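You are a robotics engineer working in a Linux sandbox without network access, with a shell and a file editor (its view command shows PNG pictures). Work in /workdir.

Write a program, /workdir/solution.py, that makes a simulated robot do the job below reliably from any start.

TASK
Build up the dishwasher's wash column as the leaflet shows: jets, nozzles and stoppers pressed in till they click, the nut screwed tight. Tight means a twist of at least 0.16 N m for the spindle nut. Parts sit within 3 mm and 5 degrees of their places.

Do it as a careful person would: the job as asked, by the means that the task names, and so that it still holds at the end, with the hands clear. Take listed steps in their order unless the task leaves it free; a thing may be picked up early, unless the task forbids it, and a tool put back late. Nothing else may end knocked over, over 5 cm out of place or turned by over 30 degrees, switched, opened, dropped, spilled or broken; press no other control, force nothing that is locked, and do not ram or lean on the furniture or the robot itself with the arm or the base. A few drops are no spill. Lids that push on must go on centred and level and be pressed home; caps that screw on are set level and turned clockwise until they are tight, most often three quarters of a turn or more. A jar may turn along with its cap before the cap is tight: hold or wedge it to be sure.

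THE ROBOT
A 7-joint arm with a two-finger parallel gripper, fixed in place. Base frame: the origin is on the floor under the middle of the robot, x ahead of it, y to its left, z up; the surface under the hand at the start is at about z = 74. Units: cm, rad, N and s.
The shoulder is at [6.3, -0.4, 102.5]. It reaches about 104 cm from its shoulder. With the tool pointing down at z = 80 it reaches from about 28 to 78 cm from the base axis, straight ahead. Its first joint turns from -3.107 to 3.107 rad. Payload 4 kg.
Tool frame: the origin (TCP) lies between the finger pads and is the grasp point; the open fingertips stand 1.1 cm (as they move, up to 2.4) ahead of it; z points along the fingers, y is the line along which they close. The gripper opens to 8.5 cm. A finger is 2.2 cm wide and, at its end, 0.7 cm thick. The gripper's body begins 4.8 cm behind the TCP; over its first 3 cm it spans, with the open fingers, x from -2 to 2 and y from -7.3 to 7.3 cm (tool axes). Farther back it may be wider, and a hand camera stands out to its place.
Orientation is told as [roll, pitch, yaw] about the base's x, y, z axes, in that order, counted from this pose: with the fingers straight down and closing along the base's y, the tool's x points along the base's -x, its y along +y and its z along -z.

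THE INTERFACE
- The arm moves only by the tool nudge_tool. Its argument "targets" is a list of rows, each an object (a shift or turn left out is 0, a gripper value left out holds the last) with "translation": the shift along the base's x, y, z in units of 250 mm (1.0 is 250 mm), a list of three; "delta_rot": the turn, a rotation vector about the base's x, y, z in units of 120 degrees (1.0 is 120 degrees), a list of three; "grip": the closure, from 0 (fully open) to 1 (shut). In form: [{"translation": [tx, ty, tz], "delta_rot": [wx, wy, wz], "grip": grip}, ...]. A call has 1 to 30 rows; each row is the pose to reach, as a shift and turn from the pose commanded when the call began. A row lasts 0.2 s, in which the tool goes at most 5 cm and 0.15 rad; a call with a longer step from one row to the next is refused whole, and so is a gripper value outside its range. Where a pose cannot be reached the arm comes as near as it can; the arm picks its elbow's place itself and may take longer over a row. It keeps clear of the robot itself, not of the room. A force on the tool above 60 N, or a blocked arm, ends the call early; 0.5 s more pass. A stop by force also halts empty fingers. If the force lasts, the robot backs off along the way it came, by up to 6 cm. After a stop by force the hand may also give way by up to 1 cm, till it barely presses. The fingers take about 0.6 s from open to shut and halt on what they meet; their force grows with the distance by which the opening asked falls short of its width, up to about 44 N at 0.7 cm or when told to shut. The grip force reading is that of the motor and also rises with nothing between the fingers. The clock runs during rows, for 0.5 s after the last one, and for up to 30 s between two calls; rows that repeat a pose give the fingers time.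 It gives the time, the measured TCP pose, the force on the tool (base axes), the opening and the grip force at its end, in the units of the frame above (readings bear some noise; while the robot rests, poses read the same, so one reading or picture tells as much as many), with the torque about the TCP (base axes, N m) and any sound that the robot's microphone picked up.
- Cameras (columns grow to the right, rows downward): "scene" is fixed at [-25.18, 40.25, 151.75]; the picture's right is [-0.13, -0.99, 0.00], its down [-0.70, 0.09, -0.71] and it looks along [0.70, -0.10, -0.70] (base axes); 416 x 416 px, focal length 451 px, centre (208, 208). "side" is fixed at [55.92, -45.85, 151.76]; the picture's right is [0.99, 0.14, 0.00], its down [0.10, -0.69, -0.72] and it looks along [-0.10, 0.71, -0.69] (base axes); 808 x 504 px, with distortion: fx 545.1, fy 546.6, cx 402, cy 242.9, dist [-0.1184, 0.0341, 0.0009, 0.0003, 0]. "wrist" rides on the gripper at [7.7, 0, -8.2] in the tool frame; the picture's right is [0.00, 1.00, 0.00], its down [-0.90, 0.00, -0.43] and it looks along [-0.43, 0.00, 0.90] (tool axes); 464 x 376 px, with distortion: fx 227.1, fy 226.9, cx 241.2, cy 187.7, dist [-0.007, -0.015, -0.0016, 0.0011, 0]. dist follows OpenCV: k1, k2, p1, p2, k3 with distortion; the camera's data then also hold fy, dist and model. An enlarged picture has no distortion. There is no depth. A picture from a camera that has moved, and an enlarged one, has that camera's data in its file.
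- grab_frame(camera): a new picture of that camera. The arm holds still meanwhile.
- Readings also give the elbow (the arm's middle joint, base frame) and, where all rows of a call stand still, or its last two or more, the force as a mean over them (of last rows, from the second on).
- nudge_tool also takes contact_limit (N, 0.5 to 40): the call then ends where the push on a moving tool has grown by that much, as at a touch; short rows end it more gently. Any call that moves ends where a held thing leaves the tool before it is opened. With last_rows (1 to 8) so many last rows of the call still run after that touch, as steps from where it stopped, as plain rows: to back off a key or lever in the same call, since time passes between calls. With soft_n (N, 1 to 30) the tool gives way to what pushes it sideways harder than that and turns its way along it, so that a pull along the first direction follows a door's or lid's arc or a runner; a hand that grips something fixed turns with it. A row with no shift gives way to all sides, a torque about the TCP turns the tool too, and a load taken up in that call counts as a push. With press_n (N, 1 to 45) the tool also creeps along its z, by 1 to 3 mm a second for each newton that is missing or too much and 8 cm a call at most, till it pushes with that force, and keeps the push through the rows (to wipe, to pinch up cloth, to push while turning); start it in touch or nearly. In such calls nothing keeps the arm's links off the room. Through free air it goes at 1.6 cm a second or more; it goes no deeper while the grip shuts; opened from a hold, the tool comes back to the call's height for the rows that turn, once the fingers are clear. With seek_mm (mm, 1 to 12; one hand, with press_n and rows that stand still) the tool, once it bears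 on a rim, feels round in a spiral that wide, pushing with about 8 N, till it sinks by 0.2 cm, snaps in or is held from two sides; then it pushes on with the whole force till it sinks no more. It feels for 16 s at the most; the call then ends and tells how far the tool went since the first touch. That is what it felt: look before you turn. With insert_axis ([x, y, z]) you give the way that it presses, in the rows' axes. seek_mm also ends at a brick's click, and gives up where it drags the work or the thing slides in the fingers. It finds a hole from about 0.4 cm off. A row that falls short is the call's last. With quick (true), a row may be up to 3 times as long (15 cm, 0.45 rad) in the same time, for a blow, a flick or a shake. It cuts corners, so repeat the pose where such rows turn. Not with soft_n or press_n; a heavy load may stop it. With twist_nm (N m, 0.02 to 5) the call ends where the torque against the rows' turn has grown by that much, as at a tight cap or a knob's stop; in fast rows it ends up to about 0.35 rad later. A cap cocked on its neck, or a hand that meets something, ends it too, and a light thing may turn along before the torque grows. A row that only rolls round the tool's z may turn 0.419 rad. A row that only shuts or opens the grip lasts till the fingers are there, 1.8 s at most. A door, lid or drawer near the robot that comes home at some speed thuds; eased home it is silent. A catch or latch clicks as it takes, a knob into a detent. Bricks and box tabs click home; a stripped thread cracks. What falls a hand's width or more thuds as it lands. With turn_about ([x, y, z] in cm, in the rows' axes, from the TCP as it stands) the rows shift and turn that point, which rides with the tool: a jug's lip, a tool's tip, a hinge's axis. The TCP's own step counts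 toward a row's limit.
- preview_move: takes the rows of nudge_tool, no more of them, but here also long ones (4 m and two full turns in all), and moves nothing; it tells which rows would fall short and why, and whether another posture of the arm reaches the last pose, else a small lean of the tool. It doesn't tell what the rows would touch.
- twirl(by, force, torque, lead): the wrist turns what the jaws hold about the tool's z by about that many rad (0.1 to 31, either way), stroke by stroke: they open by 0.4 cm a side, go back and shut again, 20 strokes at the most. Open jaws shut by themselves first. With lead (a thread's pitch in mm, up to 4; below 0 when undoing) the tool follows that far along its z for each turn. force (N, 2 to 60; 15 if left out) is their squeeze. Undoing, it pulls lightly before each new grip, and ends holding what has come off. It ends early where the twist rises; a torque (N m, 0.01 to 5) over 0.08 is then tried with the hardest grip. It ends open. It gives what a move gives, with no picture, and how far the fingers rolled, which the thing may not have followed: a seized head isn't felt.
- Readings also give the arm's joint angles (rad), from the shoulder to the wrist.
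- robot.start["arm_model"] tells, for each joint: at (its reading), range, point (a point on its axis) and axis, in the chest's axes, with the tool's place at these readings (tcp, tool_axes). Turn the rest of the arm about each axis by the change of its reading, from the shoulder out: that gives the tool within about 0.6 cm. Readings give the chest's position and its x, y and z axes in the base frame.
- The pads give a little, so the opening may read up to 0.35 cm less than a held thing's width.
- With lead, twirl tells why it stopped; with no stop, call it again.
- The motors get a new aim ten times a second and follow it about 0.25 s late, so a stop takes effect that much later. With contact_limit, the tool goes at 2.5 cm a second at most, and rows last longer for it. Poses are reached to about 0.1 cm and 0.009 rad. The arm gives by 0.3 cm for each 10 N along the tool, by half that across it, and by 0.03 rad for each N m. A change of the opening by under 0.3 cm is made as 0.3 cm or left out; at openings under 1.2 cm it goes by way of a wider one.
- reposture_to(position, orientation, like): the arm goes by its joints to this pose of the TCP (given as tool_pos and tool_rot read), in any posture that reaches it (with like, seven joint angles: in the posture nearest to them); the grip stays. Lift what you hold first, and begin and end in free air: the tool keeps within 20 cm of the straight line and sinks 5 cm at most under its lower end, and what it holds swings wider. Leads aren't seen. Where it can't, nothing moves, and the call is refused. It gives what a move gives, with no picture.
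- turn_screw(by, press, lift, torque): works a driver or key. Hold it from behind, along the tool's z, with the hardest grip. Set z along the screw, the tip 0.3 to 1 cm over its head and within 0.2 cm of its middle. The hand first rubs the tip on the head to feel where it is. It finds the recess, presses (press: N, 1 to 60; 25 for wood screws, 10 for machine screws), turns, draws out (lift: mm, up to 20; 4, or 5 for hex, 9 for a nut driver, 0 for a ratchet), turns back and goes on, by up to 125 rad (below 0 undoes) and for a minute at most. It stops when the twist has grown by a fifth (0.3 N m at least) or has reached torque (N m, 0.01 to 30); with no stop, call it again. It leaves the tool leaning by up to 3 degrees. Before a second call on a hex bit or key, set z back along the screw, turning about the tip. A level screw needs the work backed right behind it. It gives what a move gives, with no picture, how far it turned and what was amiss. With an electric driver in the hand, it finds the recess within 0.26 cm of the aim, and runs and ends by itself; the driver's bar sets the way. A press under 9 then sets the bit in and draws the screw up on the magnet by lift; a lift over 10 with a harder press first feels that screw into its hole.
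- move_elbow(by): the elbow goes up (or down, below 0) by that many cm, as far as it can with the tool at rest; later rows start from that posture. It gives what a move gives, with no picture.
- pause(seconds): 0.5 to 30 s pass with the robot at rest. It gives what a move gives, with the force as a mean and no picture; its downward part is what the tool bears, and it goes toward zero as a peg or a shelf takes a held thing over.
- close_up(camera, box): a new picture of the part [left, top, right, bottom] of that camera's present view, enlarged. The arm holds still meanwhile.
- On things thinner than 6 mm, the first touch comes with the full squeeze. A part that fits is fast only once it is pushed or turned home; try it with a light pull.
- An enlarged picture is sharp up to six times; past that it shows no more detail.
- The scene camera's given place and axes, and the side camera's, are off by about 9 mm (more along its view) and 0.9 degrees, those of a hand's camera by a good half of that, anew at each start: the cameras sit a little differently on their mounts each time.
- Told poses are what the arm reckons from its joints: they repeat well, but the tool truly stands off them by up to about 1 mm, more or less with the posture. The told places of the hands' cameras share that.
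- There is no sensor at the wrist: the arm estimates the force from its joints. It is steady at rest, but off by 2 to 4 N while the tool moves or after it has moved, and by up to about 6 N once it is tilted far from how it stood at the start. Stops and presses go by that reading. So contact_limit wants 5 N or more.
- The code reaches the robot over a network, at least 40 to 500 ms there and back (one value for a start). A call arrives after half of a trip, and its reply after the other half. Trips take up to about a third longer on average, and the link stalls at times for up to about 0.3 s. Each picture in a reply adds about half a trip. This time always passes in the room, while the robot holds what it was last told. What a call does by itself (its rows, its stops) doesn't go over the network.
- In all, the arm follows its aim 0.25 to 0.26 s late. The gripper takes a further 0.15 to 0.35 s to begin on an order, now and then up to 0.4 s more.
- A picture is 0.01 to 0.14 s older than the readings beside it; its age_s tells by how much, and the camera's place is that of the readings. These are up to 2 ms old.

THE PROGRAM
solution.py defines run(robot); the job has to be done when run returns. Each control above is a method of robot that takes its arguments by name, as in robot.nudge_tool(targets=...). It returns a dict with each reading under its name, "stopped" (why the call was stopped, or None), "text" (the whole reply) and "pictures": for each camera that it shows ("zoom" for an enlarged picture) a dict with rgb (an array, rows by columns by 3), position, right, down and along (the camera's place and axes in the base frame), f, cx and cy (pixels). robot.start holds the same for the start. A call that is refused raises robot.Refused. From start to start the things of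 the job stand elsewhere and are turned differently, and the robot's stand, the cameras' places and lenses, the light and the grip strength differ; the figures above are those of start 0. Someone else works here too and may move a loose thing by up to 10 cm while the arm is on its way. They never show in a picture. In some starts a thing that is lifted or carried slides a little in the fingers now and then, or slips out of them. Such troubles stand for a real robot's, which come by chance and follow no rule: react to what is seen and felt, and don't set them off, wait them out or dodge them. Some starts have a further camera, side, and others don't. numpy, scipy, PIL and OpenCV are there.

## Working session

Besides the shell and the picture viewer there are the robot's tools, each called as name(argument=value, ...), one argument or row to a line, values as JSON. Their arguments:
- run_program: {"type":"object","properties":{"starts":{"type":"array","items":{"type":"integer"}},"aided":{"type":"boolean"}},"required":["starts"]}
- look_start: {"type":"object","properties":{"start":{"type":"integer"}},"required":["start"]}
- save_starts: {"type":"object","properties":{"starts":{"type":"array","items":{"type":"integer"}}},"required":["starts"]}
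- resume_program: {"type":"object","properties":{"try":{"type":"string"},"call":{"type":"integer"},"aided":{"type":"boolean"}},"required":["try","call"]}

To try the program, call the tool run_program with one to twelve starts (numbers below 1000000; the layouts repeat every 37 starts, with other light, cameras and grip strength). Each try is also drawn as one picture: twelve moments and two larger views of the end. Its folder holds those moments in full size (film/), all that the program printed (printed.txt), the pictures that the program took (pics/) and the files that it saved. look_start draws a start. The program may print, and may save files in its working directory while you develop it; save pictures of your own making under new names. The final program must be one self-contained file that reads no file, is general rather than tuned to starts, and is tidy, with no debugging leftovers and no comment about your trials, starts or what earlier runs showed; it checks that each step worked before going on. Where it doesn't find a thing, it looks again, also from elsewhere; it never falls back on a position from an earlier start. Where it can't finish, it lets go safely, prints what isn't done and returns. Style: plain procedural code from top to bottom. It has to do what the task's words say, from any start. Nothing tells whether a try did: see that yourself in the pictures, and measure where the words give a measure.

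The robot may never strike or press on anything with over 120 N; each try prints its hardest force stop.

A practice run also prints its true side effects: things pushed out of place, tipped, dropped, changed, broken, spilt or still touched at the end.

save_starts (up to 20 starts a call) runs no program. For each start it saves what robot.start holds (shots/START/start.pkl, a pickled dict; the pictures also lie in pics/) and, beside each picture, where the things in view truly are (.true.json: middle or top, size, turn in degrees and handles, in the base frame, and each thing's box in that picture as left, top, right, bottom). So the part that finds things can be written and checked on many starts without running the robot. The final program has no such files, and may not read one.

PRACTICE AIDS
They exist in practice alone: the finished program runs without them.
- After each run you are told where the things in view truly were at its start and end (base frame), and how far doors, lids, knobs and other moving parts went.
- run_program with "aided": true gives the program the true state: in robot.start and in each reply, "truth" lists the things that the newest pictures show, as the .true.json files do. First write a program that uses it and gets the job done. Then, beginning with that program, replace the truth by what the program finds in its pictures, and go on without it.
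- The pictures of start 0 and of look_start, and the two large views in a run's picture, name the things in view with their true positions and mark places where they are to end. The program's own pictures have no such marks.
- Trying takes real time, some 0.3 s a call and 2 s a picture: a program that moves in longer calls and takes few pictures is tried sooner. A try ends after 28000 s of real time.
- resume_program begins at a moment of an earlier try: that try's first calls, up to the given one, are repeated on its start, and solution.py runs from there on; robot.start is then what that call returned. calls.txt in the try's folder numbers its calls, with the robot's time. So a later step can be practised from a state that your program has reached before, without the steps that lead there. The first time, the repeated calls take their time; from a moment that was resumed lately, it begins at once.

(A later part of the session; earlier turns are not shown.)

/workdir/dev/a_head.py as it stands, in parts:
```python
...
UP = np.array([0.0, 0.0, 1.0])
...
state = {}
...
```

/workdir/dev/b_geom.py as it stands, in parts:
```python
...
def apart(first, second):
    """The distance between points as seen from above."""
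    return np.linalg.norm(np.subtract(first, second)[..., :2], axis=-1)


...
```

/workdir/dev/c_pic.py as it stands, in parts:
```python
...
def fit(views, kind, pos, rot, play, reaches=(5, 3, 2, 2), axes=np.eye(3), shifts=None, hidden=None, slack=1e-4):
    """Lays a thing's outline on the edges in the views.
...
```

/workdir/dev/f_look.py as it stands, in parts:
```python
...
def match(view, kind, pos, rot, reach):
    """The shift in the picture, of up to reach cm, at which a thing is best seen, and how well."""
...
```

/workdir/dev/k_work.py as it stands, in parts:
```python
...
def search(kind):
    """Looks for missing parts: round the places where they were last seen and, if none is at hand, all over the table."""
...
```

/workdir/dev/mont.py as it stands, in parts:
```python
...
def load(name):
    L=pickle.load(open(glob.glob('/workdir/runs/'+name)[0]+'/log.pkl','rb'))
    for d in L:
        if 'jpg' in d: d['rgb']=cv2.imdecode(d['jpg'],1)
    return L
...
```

```bash
cd /workdir/dev; cat i_survey.py h_find.py e_cal.py
```

```text
# ---------------------------------------------------------------- surveying the table

def put_camera(eye, heading, lean):
    rot = attitude(heading, lean)
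    travel(eye - rot @ CAMERA, rot, FULL_WIDTH)


def straighten_arm():
    """Takes the hand high over the table, and the arm into the posture with the elbow up."""
    move(np.r_[state['pos'][:2], max(state['pos'][2], state['table'] + 36)])
    angle = azimuth(state['pos'])
    pos, heading = polar(50, angle, state['table'] + 38), angle + np.sign(state['reply']['joint angles'][6]) * np.pi / 2
    try:
        act('reposture_to', position=pos.tolist(), orientation=[0.0, 0.0, float(wrap(heading + np.pi))], like=posture(pos, attitude(heading)).tolist())
    except Setback:
        act('move_elbow', by=20)


def survey(middle, spread, radius=58.0):
    """Pictures of the table from an arc high over it."""
    angles, side = middle + np.linspace(spread, -spread, round(spread / 0.13) + 1), np.copysign(1, state['reply']['joint angles'][6])
    views = []
    for angle in angles if azimuth(state['pos']) > middle else angles[::-1]:
        put_camera(polar(radius, angle, state['table'] + 45), angle + side * np.pi / 2, 0.25)
        views += [picture_of(polar(reach, angle + side * 3.3 / reach, state['table']), 44) for reach in (42, 78)]
    return views


def stereo_views(angle):
    """Three pictures of the far side of the table, taken a little apart."""
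    put_camera(polar(56, angle, state['table'] + 45), angle, 0.75)
    pos, rot = state['aim']
    views = []
    for offset in ([0, 0, 0], [0, 3.5, 0], [3.2, 0, 1.5]):
        expect(move(pos + rot @ offset))
        views.append(picture_of(state['pos'] + state['rot'] @ [-10, 0, 30], np.inf))
    return views


def feel_block(column):
    """The height of the column's block, felt with the fingertips near one of its corners."""
    high, corner = state['aim'][0][2], column['pos'] + column['rot'] @ [7.5, -4.5, 0]
    heading = min(bearing(corner - column['pos']) + np.pi / 4 * np.array([1, 3, 5, 7]), key=lambda a: abs(wrap(a - azimuth(corner))))
    travel(np.r_[corner[:2], high], attitude(heading), 0)
    shift((corner[2] + tip_reach(0) + 3 - high) * UP)
    heights = [column['pos'][2] + 3]
    for _ in range(4):
        shift((column['pos'][2] - 3 + tip_reach(0) - state['pos'][2]) * UP, step=0.15, contact_limit=5)
        heights.append(state['pos'][2] - tip_reach(0))
        shift(0.6 * UP)
        if abs(heights[-1] - heights[-2]) < 0.06:
            break
    shift((high - state['pos'][2]) * UP)
    return heights[-1]


def calibrate(column, views):
    """Finds the error of the hand camera's mount and the column's exact pose. Returns whether that worked."""
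    pad_views, column_views = [], [view for view in views if in_picture(view, project(view, column['pos']))]
    for turn in (-2.2, -0.75, 0.75, 2.2):
        put_camera(column['pos'] + 30 * UP + 4.7 * flat(azimuth(column['pos']) + turn), azimuth(column['pos']) + turn, 0.0)
        column_views.append(picture_of(column['pos'], 30))
        if abs(turn) > 1:
            pad_views += [(picture_of(state['pos'] + state['rot'] @ [0.5, side * 4.55, 1.0], 6), side) for side in (-1, 1)]
    found, share = solve_camera(pad_views, column_views, np.r_[column['pos'][:2], feel_block(column)], bearing(column['rot'][:, 0]))
    if share > 0.5:
        state['camera error'], state['table'] = found[:6], found[8] - BLOCK[2]
        column.update(pos=found[6:9], rot=turned(found[9] * UP))
    return share > 0.5


def map_clutter(points):
    """Notes the height of the large things on the table that are no part of the job."""
    room, table = state['room'], state['table']
    state['clutter'] = np.full(room['size'], table, np.float32)
    known = value_at(room, room_map(state['things'], 1.2), points)
    points = points[(points[:, 2] > table + 1.8) & (known < np.maximum(points[:, 2] - 5, table + 0.1))]
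    _, voxels, counts = np.unique(np.floor(points / 1.2), axis=0, return_inverse=True, return_counts=True)
    points = points[counts[voxels.ravel()] >= 8]
    x, y = np.clip(cells_of(room, points) + 0.5, 0, room['size'][0] - 1).astype(int).T
    heights = state['clutter'].copy()
    np.maximum.at(heights, (y, x), np.where(points[:, 2] > table + 22, table + 34, points[:, 2] + 0.5))
    heights = cv2.morphologyEx(heights, cv2.MORPH_CLOSE, disc(room, 2.0))
    heights = np.minimum(heights, cv2.medianBlur(heights, 5) + 6)
    _, labels, sizes, _ = cv2.connectedComponentsWithStats(np.uint8(heights > table + 1))
    area = sizes[labels, cv2.CC_STAT_AREA] * room['cell'] ** 2
    state['clutter'], state['bulky'] = np.where(area < 30, np.float32(table), heights), np.where(area < 120, np.float32(table), heights)


def find_tray(views, kind):
    """The tray of this kind, or None. The rests for its arm lie on the side away from the column."""
    centre, trials = state['column']['pos'], [(None, None, 0.0)]
    edges = np.vstack([outline(kind, None), rectangle(*TRAY_SIZE, 0)])
    for _, place, yaw in spot(views, window(centre, 64, 0.4), edges, state['table'] + 1.2, np.radians(np.arange(0, 360, 2)), 0.3, 8)[:4]:
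        if not any(thing['kind'] in TRAY and apart(thing['pos'], place) < 20 for thing in state['things']):
            yaw += 0 if (place - centre) @ flat(yaw + np.pi / 2) * TRAY[kind]['rests'] > 0 else np.pi
            trials.append(fit(views, kind, np.r_[place[:2], state['table'] + TRAY_FLOOR], turned(yaw * UP), [0.5, 0.5, 0.01, 1e-4, 1e-4, 0.03], (7, 5, 3, 2)))
    pos, rot, share = max(trials, key=lambda trial: trial[2])
    return dict(kind=kind, pos=pos, rot=rot) if share > 0.4 else None


def candidates(views, kind, fallen=False):
    """Places and yaws at which the survey's pictures may show a thing of this kind, best first."""
    table, centre = state['table'], state['column']['pos']
    if kind in ARM:
        edges = outline(kind, None)
        finds = spot(views, window(centre, 64, 0.3), edges[edges[:, 2] == 0], table + 1.0 + ARM[kind]['depth'], np.radians(np.arange(0, 180, 2)), 0.3, 3)
        return [(place, yaw) for _, place, yaw in finds]
    grid, radius, top = window(centre, 64, 0.2), max(r for r, _ in PROFILE[kind]), max(z for _, z in PROFILE[kind])
    if kind in COLOURED:
        level = table + (3.0 if kind == 'bung' and not fallen else 1.1)
        colour = fused(views, grid, level, lambda view: colour_mask(view['smooth'], kind))[..., 0]
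        score = cv2.GaussianBlur(colour, (0, 0), 2) - 1.5 * cv2.blur(colour, (41, 41))
        return [(place, 0.0) for place, _ in peaks(score, grid, level, 0.12, 0.8)]
    if fallen:
        finds = spot(views, grid, rectangle(top, 2 * radius, 0, 0.1), table + 0.3 + radius, np.radians(np.arange(0, 180, 10)))
        return [(place, yaw) for _, place, yaw in finds]
    finds = spot(views, grid, np.vstack([circle(0, 0, 0, r, int(40 * r)) for r, z in PROFILE[kind] if z == top]), table + 0.3 + top)
    return [(place - top / 2 * UP, 0.0) for _, place, _ in finds]


def explained(kind, place):
    """Whether a known thing stands at the place and could have been taken for one of this kind."""
    if value_at(state['room'], state['bulky'], place) > state['table'] + 5:
        return True
    for thing in state['things']:
        local = (place - thing['pos']) @ thing['rot']
        if thing['kind'] in (*TRAY, 'spindle'):
            alike = False
        elif thing['kind'] in ARM:
            alike = kind not in COLOURED and abs(local[0]) < 16 and abs(local[1]) < 1.3 and (kind not in ARM or not thing.get('mounted'))
        elif thing['kind'] == 'column':
            alike = kind not in COLOURED and local[2] < 0.3 and min(apart(local, well) for well in [(0, 0, 0), (*BUNG_WELL, 0), *[(*xy, 0) for xy in CUP_WELLS]]) < 1.5
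        else:
            alike = (kind not in ARM and apart(place, centre_of(thing)) < 0.4 + max(r for r, _ in PROFILE[thing['kind']])
                     and (kind not in COLOURED or kind == thing['kind'] or (kind, thing['kind']) == ('nozzle', 'bush')))
        if alike:
            return True
    return False


def look_at(point, span, across=None):
    """A close picture of a point, as nearly from above as the arm and the room allow, or well across the view given."""
    heights, sights = room_map(state['things'], 2.0), room_map(state['things'], 0.0)
    now, now_rot = state['aim']
    options = []
    for distance in (max(21, 1.5 * span), max(29, 1.5 * span + 8)):
        for heading in azimuth(point) + np.arange(-6, 7) * 0.4:
            for lean, slant in ((0, 0), (0, -0.55), (0.3, 0), (0.55, 0.05), (0.55, 0.55), (0.85, 0.35), (0.85, 0.85)):
                rot, sight = attitude(heading, lean), attitude(heading, slant)[:, 2]
                pos = point - distance * sight - rot @ CAMERA
                if strain(pos, rot) > 0.8 or headroom(state['room'], heights, np.vstack(underside(FULL_WIDTH, lean)) @ rot.T + pos) < 2:
                    continue
                angle = slant if across is None else np.arccos(np.clip(sight @ unit(point - across['pos']), -1, 1)) - 0.6
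                hidden = headroom(state['room'], sights, point - np.outer(np.arange(4, distance, 0.4), sight)) < 0
                turn = abs(wrap(heading - azimuth(pos)) - wrap(heading_of(now_rot) - azimuth(now))) + abs(lean - lean_of(now_rot))
                options.append((4 * abs(angle) + abs(slant) + 2 * hidden + strain(pos, rot) + 0.2 * turn + 0.05 * distance, pos, rot))
    if not options:
        return None
    travel(*min(options, key=lambda option: option[0])[1:], None if state['held'] else FULL_WIDTH)
    return picture_of(point, span)


def gap_under(part):
    """How far a part seems to float over the table, tray, column or arm under it."""
    grid = window(part['pos'], 5, 0.05)
    under = cv2.erode(height_map(grid, [thing for thing in state['things'] if thing['kind'] not in PROFILE]), disc(grid, 0.2))
    gaps = [headroom(grid, under, placed(circle(0, 0, z, r), part['pos'], part['rot'])[:, :3]) for r, z in PROFILE[part['kind']] if r > 0]
    return min([gap for gap in gaps if gap > -0.35], default=np.inf)


def rested(part):
    """The part, set down on what lies under it. Pictures tell its height less well than that does."""
    gap = gap_under(part)
    return dict(part, pos=part['pos'] - (gap if gap < 0.45 else 0) * UP)


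def right_shade(part, view):
    """Whether a part is as light or dark as it should be; that tells the rings, the bush and the nut apart."""
    if part['kind'] not in TWO_SIDED:
        return True
    radius, height = np.mean(PROFILE[part['kind']], 0)
    core = placed(circle(0, 0, height, radius), part['pos'], part['rot'])[:, :3]
    colour = np.median(sample(view['smooth'], project(view, core)[None])[0], 0)
    light, brass = colour[0] / np.percentile(view['smooth'][..., 0], 60), colour_mask(colour, 'bush') > 0.3
    return {'bush': brass, 'ring': light > 0.95 and not brass, 'nut': light < 1.05 and not brass}[part['kind']]


def examine(kind, place, yaw, views):
    """The thing of this kind at the place, seen closely, or None if there is none."""
    pos, rot = place, turned(yaw * UP)
    close = [look_at(place, 20 if kind in ARM else 9)]
    close += [look_at(place, 20 if kind in ARM else 9, close[0])] if close[0] else []
    close = [view for view in close if view]
    if not close:
        return None
    if kind in ARM:
        trials = [fit(close + views, kind, pos, rot @ turned([0, pitch, 0]), [0.5, 0.5, 0.5, 0.02, 0.05, 0.05], (9, 7, 5, 3, 2)) for pitch in (-0.08, 0, 0.08)]
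        pos, rot, share = max(trials, key=lambda trial: trial[2])
        return dict(kind=kind, pos=pos, rot=rot) if share > 0.3 else None
    part, share = identify(close, kind, place, 1.8)
    if kind in TWO_SIDED and part['rot'][2, 2] < 0:
        part.update(pos=part['pos'] + 2 * middle_of(kind) * part['rot'][:, 2], rot=part['rot'] * [1, -1, -1])
    if share < (0.5 if gap_under(part) < 0.45 else 0.7) or explained(kind, centre_of(part)) or not right_shade(part, close[0]):
        return None
    return rested(part)


def missing(kind):
    return COUNT[kind] - sum(thing['kind'] == kind for thing in state['things'])


def find_in(views, kind, fallen=False, tries=3):
    """Adds what is missing of a kind to the known things, as far as the survey's pictures lead to it."""
    for place, yaw in candidates(views, kind, fallen) if missing(kind) else []:
        if missing(kind) and tries and not explained(kind, place):
            thing = examine(kind, place, yaw, views)
            state['things'] += [thing] if thing else []
            tries -= not thing


# ---------------------------------------------------------------- finding things from above

def free_of_fingers(view):
    """A mask of the part of a picture that the hand leaves free."""
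    mask = np.zeros(view['rgb'].shape[:2], np.uint8)
    mask[2:-2, 2:-2] = 1
    pos, rot = view['hand']
    for box in hand_boxes(view['width'])[:FINGER_BOXES] + [[-0.3], [0.3]]:
        corners = np.stack(np.meshgrid(*box.T), -1).reshape(-1, 3)
        cv2.fillConvexPoly(mask, cv2.convexHull(np.int32(np.clip(project(view, corners @ rot.T + pos), -9999, 9999))), 0)
    return mask


def laid_flat(view, image, grid, level):
    """An image of the view laid on the grid at this height."""
    lens = np.array([[view['f'], 0, view['cx'] - 0.5], [0, view['f'], view['cy'] - 0.5], [0, 0, 1]])
    plane = np.c_[np.eye(3, 2) * grid['cell'], np.r_[grid['corner'], level] - view['pos']]
    return cv2.warpPerspective(image, lens @ view['rot'].T @ plane, grid['size'], flags=cv2.INTER_LINEAR | cv2.WARP_INVERSE_MAP)


def fused(views, grid, level, picture, finish=lambda image: image):
    """The mean over the views of what picture makes of each, laid on the grid."""
    total, count = 0.0, 0.0
    for view in views:
        seen = cv2.erode(laid_flat(view, free_of_fingers(view), grid, level), np.ones((5, 5), np.uint8)).astype(np.float32)
        if seen.any():
            total = total + np.atleast_3d(finish(laid_flat(view, picture(view), grid, level))) * seen[..., None]
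            count = count + seen
    return np.zeros(grid['size'] + (2,), np.float32) + total / np.atleast_3d(count + 0.2).astype(np.float32)


def edge_directions(image):
    """Where an image has edges, as the cosine and sine of twice their direction."""
    dx, dy = (cv2.Sobel(image, cv2.CV_32F, *order) / 8 for order in ((1, 0), (0, 1)))
    xx, yy, xy = (cv2.transform(product, np.ones((1, 3))) for product in (dx * dx, dy * dy, dx * dy))
    return np.dstack([(xx - yy) / (xx + yy + 25), 2 * xy / (xx + yy + 25)])


def peaks(score, grid, level, least, spacing):
    """The places of a map's highest values, best first, each with its cell."""
    size = 2 * int(spacing / grid['cell']) + 1
    rows, columns = np.nonzero((score >= cv2.dilate(score, np.ones((size, size), np.uint8))) & (score > least))
    return [(np.r_[grid['corner'] + grid['cell'] * np.array([x, y]), level], (y, x))
            for _, y, x in sorted(zip(-score[rows, columns], rows, columns))]


def spot(views, grid, edges, level, yaws=(0.0,), least=0.25, spacing=1.5):
    """Where a flat outline shows at this height. Returns (score, place, yaw) for each find, best first."""
    def soft(view):
        return cv2.GaussianBlur(view['smooth'], (0, 0), 0.4 * grid['cell'] * view['f'] / (view['pos'][2] - level))

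    directions = cv2.split(fused(views, grid, level, soft, edge_directions))
    best, best_yaw = np.full(grid['size'], -1, np.float32), np.zeros(grid['size'])
    half = int(np.hypot(*edges[:, :2].T).max() / grid['cell']) + 2
    for yaw in yaws:
        x, y, _, along_x, along_y, _ = placed(edges, 0, turned(yaw * UP)).T
        kernels = np.zeros((2, 2 * half + 1, 2 * half + 1), np.float32)
        for kernel, values in zip(kernels, (along_y ** 2 - along_x ** 2, -2 * along_x * along_y)):
            np.add.at(kernel, tuple(np.round(np.array([y, x]) / grid['cell']).astype(int) + half), values / len(edges))
        score = sum(cv2.filter2D(part, -1, kernel, borderType=cv2.BORDER_CONSTANT) for part, kernel in zip(directions, kernels))
        best_yaw[score > best] = yaw
        best = np.maximum(best, score)
    return [(best[cell], place, best_yaw[cell]) for place, cell in peaks(best, grid, level, least, spacing)]


def stereo_points(views):
    """The points in space on which the first view agrees with the others."""
    def local_mean(image):
        return cv2.blur(image, (7, 7))

    first, greys = views[0], [cv2.GaussianBlur(view['rgb'].astype(np.float32).mean(-1), (0, 0), 0.8) for view in views]
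    lenses = [np.array([[view['f'], 0, view['cx'] - 0.5], [0, view['f'], view['cy'] - 0.5], [0, 0, 1]]) for view in views]
    mean = local_mean(greys[0])
    spread = local_mean(greys[0] ** 2) - mean ** 2
    nearness = np.linspace(1 / 110, 1 / 14, 80)
    likeness = np.zeros((len(nearness), *mean.shape), np.float32)
    for layer, near in zip(likeness, nearness):
        for view, grey, lens in zip(views[1:], greys[1:], lenses[1:]):
            plane = view['rot'].T @ (first['rot'] + near * np.outer(first['pos'] - view['pos'], UP))
            other = cv2.warpPerspective(grey, lens @ plane @ np.linalg.inv(lenses[0]), mean.shape[::-1], flags=cv2.INTER_LINEAR | cv2.WARP_INVERSE_MAP)
            other_mean = local_mean(other)
            layer += (local_mean(other * greys[0]) - mean * other_mean) / np.sqrt((spread + 1) * (local_mean(other ** 2) - other_mean ** 2 + 1)) / 2
    best = likeness.argmax(0)
    rows, columns = np.nonzero((likeness.max(0) > 0.85) & (best > 0) & (best < len(nearness) - 1) & (free_of_fingers(first) > 0))
    curves, best = likeness[:, rows, columns], best[rows, columns]
    before, peak, after = (curves[best + k, np.arange(len(best))] for k in (-1, 0, 1))
    sure = peak - np.where(np.abs(np.arange(len(nearness))[:, None] - best) > 3, curves, -1).max(0) > 0.12
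    depth = 1 / np.interp(best + 0.5 * (before - after) / (before - 2 * peak + after - 1e-6), np.arange(len(nearness)), nearness)
    rays = sight_lines(first, np.stack([columns, rows], 1))
    return (first['pos'] + rays * (depth / (rays @ first['rot'][:, 2]))[:, None])[sure]


# ---------------------------------------------------------------- calibration

def pad_edges(view, side):
    """The outline of one open pad's flank, which the hand's camera sees."""
    edges = np.vstack([segment((1.1, side * 4.4, 0.66), (1.1, side * 4.85, 0.66), 0.02)]
                      + [segment((1.1, side * y, 0.5), (1.1, side * y, -1.3), 0.1) for y in (4.435, 4.935)])
    return placed(edges, *view['hand'])


def solve_camera(pad_views, column_views, pos, yaw):
    """The hand camera's mounting error and the column's pose, from pictures of the pads and of the column.

    Returns them in one vector, and the share of the edges that they fit.
    """
    guess = np.r_[state['camera error'], pos, yaw]

    def outlines(x):
        column = placed(outline('column', None), x[6:9], turned(x[9] * UP))
        return ([(view, pad_edges(view, side), 2.0) for view, side in pad_views]
                + [(view, column, 1.0) for view in column_views])

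    def misses(x, marks):
        return np.concatenate([((project(corrected(view, x[:6]), edges[:, :3]) - found) * normals).sum(1) * weight * trust
                               for (view, edges, trust), (found, normals, weight) in zip(outlines(x), marks)]
                              + [x[:3], x[3:6] * 60] + [[(x[8] - pos[2]) * 10]] * 100)

    for index, reach in enumerate((4, 4, 3, 2, 2)):
        marks = []
        for view, edges, trust in outlines(guess):
            view = corrected(view, guess[:6])
            marks.append(snap(view, edges, reach, best_shift(view, edges, view['f'] / (8 if trust > 1 else 15))[0] if index == 0 else 0))
        result = least_squares(misses, guess, args=(marks,), loss='soft_l1' if index == 0 else 'cauchy', x_scale='jac')
        guess = result.x
    return guess, np.mean(np.abs(result.fun[result.fun != 0]) < 1.2)
```

```bash
cd /workdir/runs; grep -n -A40 "MOUNT cup" 033_start75/out.txt | head -90 | cut -c1-260; echo; grep -h "seek" 03[1-3]*/out.txt | cut -c1-260 | sed 's/^ *[0-9]* *[0-9]* *//' | sed 's/[0-9.-]\+/N/g' | sort | uniq -c | sort -rn | head -20
```

```text
32:  279 177 MOUNT cup
33-  279 177   > search
34-  279 177   plan cup seat [48.43 47.73 76.13] tilt 0 lean 0 0 head -33 w 4.30 5.70 cost 0.12 0.03 short 0.16 
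35-  285 180     fit refit_loose cup share 0.66 d [-0.03 -0.12  0.03] turn [-1. -0.  0.] #79
36-  293 186     held d [ 0.08  0.   -0.07] y 0.01 0 [0.63, 0.58] #80
37-  295 187    taken w 4.08 held [-0.05  0.    4.22] lean 1 [0.65, 0.63, 0.58] #80
38-  295 187   seat [-6.2  1.2 -2.2] lean 1 head -13 short 0.19
39-  300 191     held d [-0.06  0.    0.04] y 0.01 1 [0.72, 0.71] #81
40-  306 194    fed h 0.24 sag 0.00 
41-  309 198     fit sits cup share 0.58 d [ 0.02  0.01 -0.12] turn [-0. -1. -0.] #82
42-  309 198    sits True
43:  309 198 MOUNT cup
44-  309 198   > search
45-  309 198   plan cup seat [74.65 20.67 76.12] tilt 0 lean 10 10 head -2 w 4.30 5.70 cost 0.32 0.15 short 0.15 
46-  313 200     fit refit_loose cup share 0.86 d [-0.08 -0.06  0.04] turn [-0.  1.  0.] #84
47-  323 207     held d [ 0.03  0.   -0.05] y -0.00 0 [0.76, 0.75] #85
48-  325 208    taken w 4.28 held [-0.94  0.    4.3 ] lean 11 [0.71, 0.76, 0.75] #85
49-  325 208   seat [ 6.2  1.2 -2.2] lean 11 head 105 short 0.14
50-  336 213     held d [-0.01  0.    0.01] y -0.01 -0 [0.73, 0.72] #86
51-  340 215    .feel_in 7 p [44.67, 13.07, 80.76] F [3.0, -2.0, -0.5] w 4.28 35.80 stop stopped in row 8: the force on the tool changed by 
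52-  343 216    seek  | stopped in row 2: it sank and bears again, or is held from two sides; the commanded pose is now the measured one [44.93, 12.8, 80.2]
53-  343 216    fed h 0.99 sag 0.00 
54-  347 220     fit sits cup share 0.44 d [ 0.01 -0.05 -0.32] turn [ 0.  1. -0.] #87
55-  347 220     fit sits cup share 0.42 d [ 0.04 -0.04 -0.12] turn [ 3.  2. -0.] #87
56-  347 220    sits True
57-  347 220 MOUNT ring
58-  347 220   > search
59-  347 220   plan ring seat [61.29  5.2  74.82] tilt 0 lean 0 0 head -50 w 3.20 4.60 cost 0.52 0.26 short 2.60 
60-  359 226     fit refit_loose ring share 0.90 d [ 0.02 -0.03  0.13] turn [0. 0. 0.] #89
61-  367 230    rise -0.00
62-  369 233     held d [ 0.07  0.   -0.16] y 0.00 -0 [0.92, 0.92] #90
63-  371 234    taken w 3.16 held [-0.05  0.    2.36] lean 0 [0.72, 0.92, 0.92] #90
64-  371 234   seat [0. 0. 2.] lean 0 head -1 short 2.59
65-  375 237     held d [ 0.01  0.   -0.01] y 0.00 -0 [0.9, 0.9] #91
66-  378 239    .feel_in 7 p [47.32, 18.9, 90.57] F [1.4, 0.5, 1.7] w 3.16 36.00 stop stopped in row 6: the force on the tool changed by 
67-  389 240    seek  | stopped in row 2: it sank and bears again, or is held from two sides; the commanded pose is now the measured one [47.17, 18.84, 83.47]
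68-  389 240    fed h 2.11 sag 0.00 
69-  392 244     fit sits ring share 0.70 d [ 0.04 -0.01  0.09] turn [-0.  1.  0.] #92
70-  392 244    sits True
71-  392 244 MOUNT wash arm
72-  392 244   > search
73-  392 244   plan wash arm seat [27.87 47.77 76.96] tilt 0 lean 0 0 head -20 w 3.00 4.40 cost 0.32 0.20 short 1.72 
74-  399 248     fit refit_loose wash arm share 0.94 d [-0.03 -0.03 -0.09] turn [ 0.  0. -0.] #94
75-  409 255     held d [-0.04  0.    0.06] y 0.00 -0 [0.9, 0.9] #95
76-  411 256    taken w 2.99 held [0.05 0.   0.84] lean -0 [0.9, 0.9, 0.9] #95
77-  411 256   seat [0.  0.  4.4] lean -0 head 29 short 1.71
78-  416 259     held d [0.02 0.   0.34] y 0.00 -0 [0.89, 0.89] #96
79-  416 259 !! SETBACK in feel_in the wash arm has slid in the fingers [47.26 18.87 92.33] w 2.99 [0.326, 0.471, -0.147, 1.669, 0.079, 1.009, 0.443] #97
80-  416 259   > regain
81-  418 260   seat [0.  0.  4.4] lean -0 head 29 short 1.37
82-  419 262     held d [-0.01  0.    0.01] y 0.00 0 [0.9, 0.9] #97
83-  428 267    fed h 1.30 sag 0.00 

    154 seek  | stopped in row N: it sank and bears again, or is held from two sides; the commanded pose is now the measured one [N, N, N]
     27 seek  [N, N, N]
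```

```bash
cd /workdir/runs; python3 - <<'E'
import glob,re
for f in sorted(glob.glob('03[1-3]*/out.txt')):
    L=open(f).read().split('\n'); kind=None; buf=[]
    for l in L:
        m=re.search(r'MOUNT (.*)',l)
        if m: kind=m.group(1)
        if kind in('cup','bung'):
            if '  seat ' in l and 'plan' not in l: buf=[l]
            elif buf and ('seek' in l or '.feel_in' in l or 'fed' in l or 'fit sits' in l or 'sits' in l):
                buf.append(l)
                if re.search(r'sits (True|False)',l):
                    if any('seek' in b for b in buf): print(f,kind); print('\n'.join(b[:230] for b in buf))
                    buf=[]
E
```

```text
031_start15/out.txt bung
  215 164   seat [ 0.  -4.7  0. ] lean -3 head -3 short 0.52
  227 172    .feel_in 7 p [45.84, 25.99, 81.29] F [-1.6, 2.2, -0.7] w 2.45 30.90 stop stopped in row 6: the force on the tool changed by 
  245 173    seek  [46.01, 26.02, 79.55]
  245 173    fed h 0.15 sag 0.00 
  248 177     fit sits bung share 0.94 d [ 0.07 -0.05  0.05] turn [-0.  0.  0.] #77
  248 177    sits True
031_start17/out.txt cup
  233 182   seat [ 6.2  1.2 -2.2] lean 1 head 12 short 0.15
  241 188    .feel_in 7 p [44.91, 36.31, 80.74] F [-2.3, -0.5, -0.1] w 4.12 37.60 stop stopped in row 8: the force on the tool changed by 
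  250 189    seek  | stopped in row 2: it sank and bears again, or is held from two sides; the commanded pose is now the measured one [44.76, 36.05, 79.26]
  250 189    fed h 0.22 sag 0.00 
  253 193     fit sits cup share 0.74 d [ 0.01 -0.04  0.12] turn [1. 0. 0.] #82
  253 193    sits True
031_start17/out.txt cup
  265 203   seat [-6.2  1.2 -2.2] lean 1 head -16 short 0.15
  274 209    .feel_in 7 p [32.77, 33.16, 80.73] F [-3.7, -1.3, 0.1] w 4.25 36.60 stop stopped in row 8: the force on the tool changed by 
  278 210    seek  | stopped in row 2: it sank and bears again, or is held from two sides; the commanded pose is now the measured one [32.62, 33.12, 79.27]
  278 210    fed h 0.24 sag 0.00 
  281 214     fit sits cup share 0.63 d [-0.05  0.01 -0.14] turn [ 1.  0. -0.] #87
  281 214    sits True
031_start18/out.txt bung
  278 190   seat [ 0.  -4.7  0. ] lean 11 head -43 short 0.07
  289 197    .feel_in 7 p [43.34, 35.37, 81.37] F [-2.4, -0.8, 1.3] w 2.48 33.20 stop stopped in row 8: the force on the tool changed by 
  292 198    seek  | stopped in row 2: it sank and bears again, or is held from two sides; the commanded pose is now the measured one [43.29, 35.35, 79.55]
  292 198    fed h 0.12 sag 0.00 
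  296 202     fit sits bung share 0.93 d [-0.03  0.01 -0.  ] turn [-0. -1. -0.] #82
  296 202    sits True
031_start38/out.txt bung
  236 180   seat [ 0.  -4.7  0. ] lean -4 head 104 short 0.35
  251 188    .feel_in 7 p [43.43, 21.8, 81.58] F [-0.8, -0.8, 1.3] w 2.49 27.00 stop stopped in row 7: the force on the tool changed by 
  268 189    seek  [43.19, 21.88, 81.59]
  285 190    seek  [43.16, 21.93, 81.57]
  290 196    .feel_in 7 p [43.33, 21.78, 81.55] F [0.2, -0.2, 2.6] w 2.49 26.90 stop stopped in row 6: the force on the tool changed by 
  303 197    seek  | stopped in row 2: it sank and bears again, or is held from two sides; the commanded pose is now the measured one [43.44, 21.48, 79.71]
  303 197    fed h 0.23 sag 0.00 
  306 201     fit sits bung share 0.97 d [ 0.06 -0.09  0.06] turn [0. 0. 0.] #84
  306 201    sits True
031_start39/out.txt bung
  248 171   seat [ 0.  -4.7  0. ] lean -12 head -30 short 0.01
  258 177    .feel_in 7 p [54.67, 36.89, 81.66] F [-1.6, 0.0, 1.6] w 2.48 42.30 stop stopped in row 7: the force on the tool changed by 
  270 178    seek  | stopped in row 2: it sank and bears again, or is held from two sides; the commanded pose is now the measured one [54.23, 36.86, 79.57]
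  270 178    fed h 0.07 sag 0.00 
  274 182     fit sits bung share 0.95 d [-0.06 -0.08  0.13] turn [ 0. -0.  0.] #81
  274 182    sits True
031_start39/out.txt cup
  321 215   seat [-6.2  1.2 -2.2] lean 1 head -23 short 0.20
  332 222    .feel_in 7 p [46.34, 34.84, 80.71] F [-0.8, 0.0, 0.9] w 4.08 42.70 stop stopped in row 8: the force on the tool changed by 
  350 223    seek  [46.02, 34.7, 79.31]
  350 223    fed h 0.31 sag 0.00 
  354 227     fit sits cup share 0.71 d [ 0.03 -0.08  0.24] turn [-1.  0. -0.] #91
  354 227    sits True
031_start41/out.txt bung
  248 171   seat [ 0.  -4.7  0. ] lean -11 head 130 short 0.00
  264 179    .feel_in 7 p [37.89, 35.39, 81.71] F [-1.6, -0.8, 0.5] w 2.43 39.70 stop stopped in row 7: the force on the tool changed by 
  271 180    seek  | stopped in row 2: it sank and bears again, or is held from two sides; the commanded pose is now the measured one [38.05, 35.51, 79.63]
  271 180    fed h 0.08 sag 0.00 
  274 184     fit sits bung share 0.90 d [-0.02  0.16  0.11] turn [-0. -1. -0.] #77
  274 184    sits True
031_start41/out.txt cup
  326 220   seat [ 6.2  1.2 -2.2] lean 1 head -62 short 0.07
  336 226    .feel_in 7 p [46.06, 32.65, 80.88] F [-0.5, -1.7, 0.4] w 4.13 39.80 stop stopped in row 8: the force on the tool changed by 
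  342 227    seek  | stopped in row 2: it sank and bears again, or is held from two sides; the commanded pose is now the measured one [46.0, 32.82, 79.25]
  342 227    fed h 0.11 sag 0.00 
  345 231     fit sits cup share 0.46 d [-0.03  0.1   0.07] turn [1. 1. 0.] #87
  345 231    sits True
031_start44/out.txt cup
  255 192   seat [ 6.2  1.2 -2.2] lean 1 head -27 short 0.16
  265 199    .feel_in 7 p [56.52, 27.56, 80.84] F [-0.1, 0.9, -0.2] w 4.24 29.00 stop stopped in row 8: the force on the tool changed by 
  271 200    seek  | stopped in row 2: it sank and bears again, or is held from two sides; the commanded pose is now the measured one [56.18, 27.55, 79.3]
  271 200    fed h 0.25 sag 0.00 
  274 204     fit sits cup share 0.68 d [ 0.03 -0.06  0.18] turn [-1.  1. -0.] #84
  274 204    sits True
031_start46/out.txt cup
  301 240   seat [ 6.2  1.2 -2.2] lean 3 head 112 short 0.21
  310 247    .feel_in 7 p [42.63, 22.66, 80.8] F [0.3, -0.6, 1.0] w 4.09 37.20 stop stopped in row 8: the force on the tool changed by 
  314 248    seek  | stopped in row 2: it sank and bears again, or is held from two sides; the commanded pose is now the measured one [42.7, 22.55, 79.32]
  314 248    fed h 0.27 sag 0.00 
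  317 252     fit sits cup share 0.60 d [-0.02 -0.02 -0.17] turn [-0.  1.  0.] #107
  317 252    sits True
031_start47/out.txt bung
  243 165   seat [ 0.  -4.7  0. ] lean 17 head 116 short 0.11
  260 175    .feel_in 7 p [54.41, 23.52, 81.39] F [-0.4, 1.2, -0.6] w 2.43 36.90 stop stopped in row 8: the force on the tool changed by 
  279 176    seek  [54.18, 23.33, 79.67]
  279 176    fed h 0.25 sag 0.00 
  283 180     fit sits bung share 0.94 d [-0.   -0.06  0.04] turn [ 0.  1. -0.] #77
  283 180    sits True
031_start8/out.txt bung
  244 191   seat [ 0.  -4.7  0. ] lean -3 head 3 short 0.52
  255 200    .feel_in 7 p [45.51, 34.82, 81.59] F [-0.5, -0.8, 0.5] w 2.48 36.80 stop stopped in row 6: the force on the tool changed by 
  258 201    seek  | stopped in row 2: it sank and bears again, or is held from two sides; the commanded pose is now the measured one [45.38, 34.64, 79.72]
  258 201    fed h 0.27 sag 0.00 
  261 205     fit sits bung share 0.94 d [-0.02 -0.07  0.15] turn [ 0.  0. -0.] #81
  261 205    sits True
031_start8/out.txt cup
  273 214   seat [ 6.2  1.2 -2.2] lean 1 head -42 short 0.07
  281 220    .feel_in 7 p [36.89, 33.46, 80.92] F [-1.0, 0.1, -0.1] w 4.09 36.60 stop stopped in row 8: the force on the tool changed by 
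  286 221    seek  | stopped in row 2: it sank and bears again, or is held from two sides; the commanded pose is now the measured one [36.72, 33.51, 79.32]
  286 221    fed h 0.11 sag 0.00 
  288 225     fit sits cup share 0.46 d [-0.03  0.1   0.04] turn [ 1.  1. -0.] #86
  288 225    sits True
032_start38/out.txt bung
  235 182   seat [ 0.  -4.7  0. ] lean -4 head 104 short 0.27
  252 190    .feel_in 7 p [43.39, 21.77, 81.64] F [-0.4, 0.5, 0.3] w 2.49 26.40 stop stopped in row 6: the force on the tool changed by 
  270 191    seek  | stopped in row 2: it sank and bears again, or is held from two sides; the commanded pose is now the measured one [43.44, 21.44, 79.59]
  270 191    fed h 0.05 sag 0.00 
  272 195     fit sits bung share 0.95 d [ 0.03 -0.11  0.06] turn [0. 0. 0.] #83
  272 195    sits True
032_start74/out.txt cup
  255 192   seat [-6.2  1.2 -2.2] lean 1 head 19 short 0.09
  264 199    .feel_in 7 p [53.65, 29.54, 80.92] F [1.2, 1.2, 0.6] w 4.23 36.80 stop stopped in row 7: the force on the tool changed by 
  283 200    seek  [53.51, 29.38, 79.29]
  283 200    fed h 0.16 sag 0.00 
  286 204     fit sits cup share 0.34 d [-0.03  0.01  0.07] turn [-0.  1. -0.] #82
  286 204     fit sits cup share 0.88 d [-0.01 -0.11  0.17] turn [ 0. -0. -0.] #82
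  286 204    sits True
032_start74/out.txt cup
  301 214   seat [ 6.2  1.2 -2.2] lean 1 head -21 short 0.17
  311 221    .feel_in 7 p [42.99, 23.1, 80.67] F [-0.1, 0.2, 1.7] w 4.27 36.80 stop stopped in row 8: the force on the tool changed by 
  315 222    seek  | stopped in row 2: it sank and bears again, or is held from two sides; the commanded pose is now the measured one [42.83, 23.06, 79.5]
  315 222    fed h 0.48 sag 0.00 
  318 226     fit sits cup share 0.60 d [-0.06 -0.07 -0.13] turn [-0.  1. -0.] #87
  318 226    sits True
032_start77/out.txt bung
  219 168   seat [ 0.  -4.7  0. ] lean -10 head -133 short 0.00
  231 176    .feel_in 7 p [49.41, 25.83, 81.64] F [-1.1, 1.8, 0.7] w 2.48 31.00 stop stopped in row 6: the force on the tool changed by 
  244 177    seek  | stopped in row 2: it sank and bears again, or is held from two sides; the commanded pose is now the measured one [49.52, 26.31, 80.12]
  244 177    fed h 0.55 sag 0.00 
  248 181     fit sits bung share 0.31 d [-0.02  0.02 -0.05] turn [-1. -1.  0.] #78
  248 181     fit sits bung share 0.34 d [-0.01  0.11  0.25] turn [-2. -0.  0.] #78
  250 184     fit sits bung share 0.65 d [0.02 0.15 0.69] turn [-4.  1. -0.] #79
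  250 184     fit sits bung share 0.65 d [0.02 0.15 0.74] turn [-4.  1. -0.] #79
  250 184    sits False
032_start77/out.txt bung
  364 269   seat [ 0.  -4.7  0. ] lean -7 head -133 short 0.18
  379 277    .feel_in 7 p [49.28, 25.37, 81.64] F [1.9, -0.2, -1.0] w 2.48 31.40 stop stopped in row 6: the force on the tool changed by 
  385 278    seek  | stopped in row 2: it sank and bears again, or is held from two sides; the commanded pose is now the measured one [49.3, 25.56, 79.58]
  385 278    fed h 0.11 sag 0.00 
  388 282     fit sits bung share 0.88 d [-0.06 -0.02  0.07] turn [ 0. -0. -0.] #110
  388 282    sits True
032_start77/out.txt cup
  400 291   seat [ 6.2  1.2 -2.2] lean 1 head -29 short 0.14
  408 297    .feel_in 7 p [58.0, 25.96, 80.9] F [-1.0, -0.5, 0.1] w 4.29 32.00 stop stopped in row 8: the force on the tool changed by 
  413 298    seek  | stopped in row 2: it sank and bears again, or is held from two sides; the commanded pose is now the measured one [57.44, 26.07, 80.32]
  413 298    fed h 1.21 sag 0.00 
  416 302     fit sits cup share 0.36 d [0.03 0.01 0.19] turn [-0.  1.  0.] #115
  416 302    sits True
032_start77/out.txt cup
  426 311   seat [-6.2  1.2 -2.2] lean 20 head -61 short 0.12
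  436 318    .feel_in 7 p [48.65, 34.46, 81.15] F [1.8, 1.1, -0.3] w 4.13 31.00 stop stopped in row 8: the force on the tool changed by 
  443 319    seek  | stopped in row 2: it sank and bears again, or is held from two sides; the commanded pose is now the measured one [48.56, 34.25, 79.55]
  443 319    fed h 0.18 sag 0.00 
  446 323     fit sits cup share 0.39 d [-0.03 -0.05  0.38] turn [-0.  2.  0.] #120
  446 323     fit sits cup share 0.88 d [-0.07 -0.06  0.13] turn [ 1. -0. -0.] #120
  446 323    sits True
032_start79/out.txt bung
  211 168   seat [ 0.  -4.7  0. ] lean 21 head 55 short 0.00
  223 175    .feel_in 7 p [50.43, 26.01, 81.43] F [-0.9, -1.3, 1.5] w 2.48 32.50 stop stopped in row 8: the force on the tool changed by 
  236 176    seek  | stopped in row 2: it sank and bears again, or is held from two sides; the commanded pose is now the measured one [50.33, 25.9, 79.64]
  236 176    fed h 0.11 sag 0.00 
  239 180     fit sits bung share 0.83 d [-0.09 -0.05  0.14] turn [-2. -0.  0.] #79
  239 180    sits True
032_start80/out.txt bung
  218 161   seat [ 0.  -4.7  0. ] lean 11 head 43 short 0.08
  231 168    .feel_in 7 p [47.21, 33.41, 81.31] F [-1.0, -1.0, -1.1] w 2.49 43.80 stop stopped in row 8: the force on the tool changed by 
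  234 169    seek  | stopped in row 2: it sank and bears again, or is held from two sides; the commanded pose is now the measured one [47.24, 33.39, 79.57]
  234 169    fed h 0.13 sag 0.00 
  237 173     fit sits bung share 0.95 d [ 0.   -0.    0.01] turn [ 0. -0. -0.] #77
  237 173    sits True
032_start84/out.txt cup
  282 195   seat [ 6.2  1.2 -2.2] lean -4 head 22 short 0.12
  292 201    .feel_in 7 p [59.17, 30.8, 80.96] F [-2.0, -0.6, 0.5] w 4.25 43.80 stop stopped in row 8: the force on the tool changed by 
  295 202    seek  | stopped in row 2: it sank and bears again, or is held from two sides; the commanded pose is now the measured one [59.14, 30.6, 79.35]
  295 202    fed h 0.19 sag 0.00 
  298 206     fit sits cup share 0.78 d [ 0.05 -0.    0.04] turn [1. 1. 0.] #82
  298 206    sits True
032_start84/out.txt cup
  314 219   seat [-6.2  1.2 -2.2] lean 11 head -72 short 0.18
  323 226    .feel_in 7 p [47.11, 28.05, 80.95] F [-1.5, 1.0, 0.8] w 4.09 43.50 stop stopped in row 8: the force on the tool changed by 
  331 227    seek  | stopped in row 2: it sank and bears again, or is held from two sides; the commanded pose is now the measured one [46.94, 28.23, 79.44]
  331 227    fed h 0.23 sag 0.00 
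  334 231     fit sits cup share 0.44 d [-0.   -0.04  0.27] turn [ 1.  1. -0.] #87
  334 231    sits True
032_start87/out.txt cup
  228 189   seat [ 6.2  1.2 -2.2] lean 1 head -29 short 0.19
  238 195    .feel_in 7 p [56.51, 22.27, 80.67] F [1.7, -3.1, 0.2] w 4.28 36.90 stop stopped in row 8: the force on the tool changed by 
  248 196    seek  | stopped in row 2: it sank and bears again, or is held from two sides; the commanded pose is now the measured one [56.35, 22.1, 79.25]
  248 196    fed h 0.31 sag 0.00 
  251 200     fit sits cup share 0.36 d [ 0.01 -0.    0.14] turn [0. 0. 0.] #82
  251 200    sits True
033_start39/out.txt cup
  316 219   seat [-6.2  1.2 -2.2] lean 1 head -23 short 0.16
  327 225    .feel_in 7 p [46.28, 34.86, 80.79] F [-0.4, 0.2, 1.0] w 4.11 42.90 stop stopped in row 8: the force on the tool changed by 
  345 226    seek  [46.14, 34.64, 79.28]
  345 226    fed h 0.25 sag 0.00 
  349 230     fit sits cup share 0.42 d [ 0.03 -0.06  0.1 ] turn [-0.  1. -0.] #91
  349 230    sits True
033_start75/out.txt cup
  325 208   seat [ 6.2  1.2 -2.2] lean 11 head 105 short 0.14
  340 215    .feel_in 7 p [44.67, 13.07, 80.76] F [3.0, -2.0, -0.5] w 4.28 35.80 stop stopped in row 8: the force on the tool changed by 
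  343 216    seek  | stopped in row 2: it sank and bears again, or is held from two sides; the commanded pose is now the measured one [44.93, 12.8, 80.2]
  343 216    fed h 0.99 sag 0.00 
  347 220     fit sits cup share 0.44 d [ 0.01 -0.05 -0.32] turn [ 0.  1. -0.] #87
  347 220     fit sits cup share 0.42 d [ 0.04 -0.04 -0.12] turn [ 3.  2. -0.] #87
  347 220    sits True
033_start78/out.txt bung
  244 162   seat [ 0.  -4.7  0. ] lean -9 head 130 short 0.01
  267 172    .feel_in 7 p [38.1, 35.25, 81.61] F [-0.3, -0.3, 2.9] w 2.43 36.00 stop stopped in row 7: the force on the tool changed by 
  276 173    seek  [37.37, 35.08, 81.64]
  293 174    seek  [37.37, 35.15, 81.65]
  298 178    .feel_in 7 p [38.09, 35.23, 81.6] F [-0.5, -0.6, 2.2] w 2.43 35.30 stop stopped in row 6: the force on the tool changed by 
  304 179    seek  | stopped in row 2: it sank and bears again, or is held from two sides; the commanded pose is now the measured one [38.39, 35.21, 79.56]
  304 179    fed h 0.08 sag 0.00 
  308 183     fit sits bung share 0.93 d [-0.04 -0.08  0.06] turn [ 0. -0. -0.] #78
  308 183    sits True
033_start82/out.txt cup
  248 204   seat [ 6.2  1.2 -2.2] lean 1 head 78 short 0.13
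  257 211    .feel_in 7 p [36.94, 33.65, 80.9] F [-0.2, 0.4, 1.6] w 4.12 35.60 stop stopped in row 7: the force on the tool changed by 
  263 212    seek  | stopped in row 2: it sank and bears again, or is held from two sides; the commanded pose is now the measured one [36.93, 33.39, 79.24]
  263 212    fed h 0.17 sag 0.00 
  266 216     fit sits cup share 0.36 d [ 0.07  0.04 -0.07] turn [ 2. -1.  0.] #87
  266 216    sits True
033_start83/out.txt cup
  243 189   seat [-6.2  1.2 -2.2] lean 1 head 10 short 0.19
  251 195    .feel_in 7 p [41.57, 35.15, 80.78] F [-0.2, 0.1, 0.9] w 4.20 27.40 stop stopped in row 8: the force on the tool changed by 
  255 196    seek  | stopped in row 2: it sank and bears again, or is held from two sides; the commanded pose is now the measured one [41.44, 34.97, 79.25]
  255 196    fed h 0.25 sag 0.00 
  258 200     fit sits cup share 0.50 d [ 0.   -0.1  -0.16] turn [-1. -1.  0.] #82
  258 200    sits True
033_start92/out.txt bung
  223 167   seat [ 0.  -4.7  0. ] lean 10 head -43 short 0.09
  236 174    .feel_in 7 p [43.6, 35.43, 81.54] F [-1.1, 0.1, -1.8] w 2.43 36.20 stop stopped in row 7: the force on the tool changed by 
  240 175    seek  | stopped in row 2: it sank and bears again, or is held from two sides; the commanded pose is now the measured one [43.4, 35.33, 79.58]
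  240 175    fed h 0.14 sag 0.00 
  242 179     fit sits bung share 0.94 d [-0.11 -0.01  0.05] turn [ 0. -1.  0.] #77
  242 179    sits True
033_start92/out.txt cup
  256 188   seat [-6.2  1.2 -2.2] lean 0 head 41 short 0.06
  263 194    .feel_in 7 p [44.28, 43.92, 80.89] F [0.5, -1.1, -0.3] w 4.29 35.70 stop stopped in row 8: the force on the tool changed by 
  281 195    seek  [44.27, 43.54, 79.27]
  281 195    fed h 0.12 sag 0.00 
  284 199     fit sits cup share 0.45 d [ 0.03 -0.02  0.04] turn [-0. -0. -0.] #82
  284 199    sits True
033_start92/out.txt cup
  301 211   seat [ 6.2  1.2 -2.2] lean 1 head -47 short 0.14
  311 217    .feel_in 7 p [52.29, 34.38, 80.8] F [0.1, -0.4, -1.0] w 4.07 35.50 stop stopped in row 8: the force on the tool changed by 
  329 218    seek  [52.13, 34.19, 79.31]
  329 218    fed h 0.22 sag 0.00 
  332 222     fit sits cup share 0.40 d [-0.02  0.12 -0.01] turn [ 3. -0.  0.] #87
  332 222    sits True
033_start93/out.txt cup
  270 189   seat [ 6.2  1.2 -2.2] lean 1 head -17 short 0.15
  284 197    .feel_in 7 p [50.6, -29.11, 80.74] F [-0.9, -0.2, 0.8] w 4.12 39.30 stop stopped in row 8: the force on the tool changed by 
  291 198    seek  | stopped in row 2: it sank and bears again, or is held from two sides; the commanded pose is now the measured one [50.59, -28.94, 79.25]
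  291 198    fed h 0.20 sag 0.00 
  294 202     fit sits cup share 0.51 d [0.06 0.09 0.02] turn [ 2. -1.  0.] #82
  294 202    sits True
```

```bash
cd /workdir/dev; cat lib.py; cat > t41.py <<'E'
from lib import *
import glob,sys
for f in sorted(glob.glob('/workdir/runs/03[23]_*')):
    L=load(f.split('/')[-1])
    S=[d for d in L if d['tag']=='state']
    state.update(S[-1]['state']); state['clutter']=state['bulky']=S[-1]['clutter']
    for i,d in enumerate(L):
        if d['tag']=='sits' and d.get('fits') and d['fits'][0][0] in('cup',):
            kind=d['fits'][0][0]
            seat=min([t for t in state['things'] if t['kind']==kind and t.get('mounted')],key=lambda t:apart(t['pos'],d['fits'][0][1]))
            out=[]
            for dz in (0,0.5,1.0):
                p=seat['pos']+dz*UP
                sunk=lambda _,pts:p[2]+pts[:,2]<state['column']['pos'][2]
                best=max((fit([d],kind,p,seat['rot'],[0.08,0.08,0.3,0.05,0.05,0.05],(9,7,5,3,2),shifts=s,hidden=sunk) for s in (None,[match(d,kind,p,seat['rot'],0.4)[0]])),key=lambda t:t[2])
                out.append('%.2f dz%5.2f xy%.2f'%(best[2],best[0][2]-seat['pos'][2],apart(best[0],seat['pos'])))
            print(f[-12:],i,' | '.join(out))
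E
python3 t41.py
```

```text
import glob
for f in sorted(glob.glob('/workdir/dev/[a-y]_*.py')): exec(compile(open(f).read(),f,'exec'))
from mont import mont, load, sm
from vis0 import truth, grid
np.set_printoptions(precision=3,suppress=True,linewidth=170)
def old_view(d):
    state.update(pos=d['p'],rot=d['R'],width=d['width']); return d
def draw(v,m,s=2,im=None,col=(255,0,255)):
    if im is None: im=cv2.resize(v['rgb'],None,fx=s,fy=s,interpolation=cv2.INTER_CUBIC)
    for u in project(v,m[:,:3]):
        if np.abs(u).max()<5000: cv2.circle(im,tuple(int(round(x)) for x in ((u+0.5)*s-0.5)*16),14,col,-1,cv2.LINE_AA,4)
    return imTraceback (most recent call last):
  File "/workdir/dev/t41.py", line 15, in <module>
    best=max((fit([d],kind,p,seat['rot'],[0.08,0.08,0.3,0.05,0.05,0.05],(9,7,5,3,2),shifts=s,hidden=sunk) for s in (None,[match(d,kind,p,seat['rot'],0.4)[0]])),key=lambda t:t[2])
                                                                                                                          ~~~~~^^^^^^^^^^^^^^^^^^^^^^^^^^
  File "/workdir/dev/f_look.py", line 49, in match
    return best_shift(view, placed(edges, pos, rot), reach) if len(edges) > 8 else (np.zeros(2), 0.0)
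           ~~~~~~~~~~^^^^^^^^^^^^^^^^^^^^^^^^^^^^^^^^^^^^^^
  File "/workdir/dev/c_pic.py", line 69, in best_shift
    soft = cv2.GaussianBlur(view['smooth'], (0, 0), 0.5 * stride)
                            ~~~~^^^^^^^^^^
KeyError: 'smooth'
```

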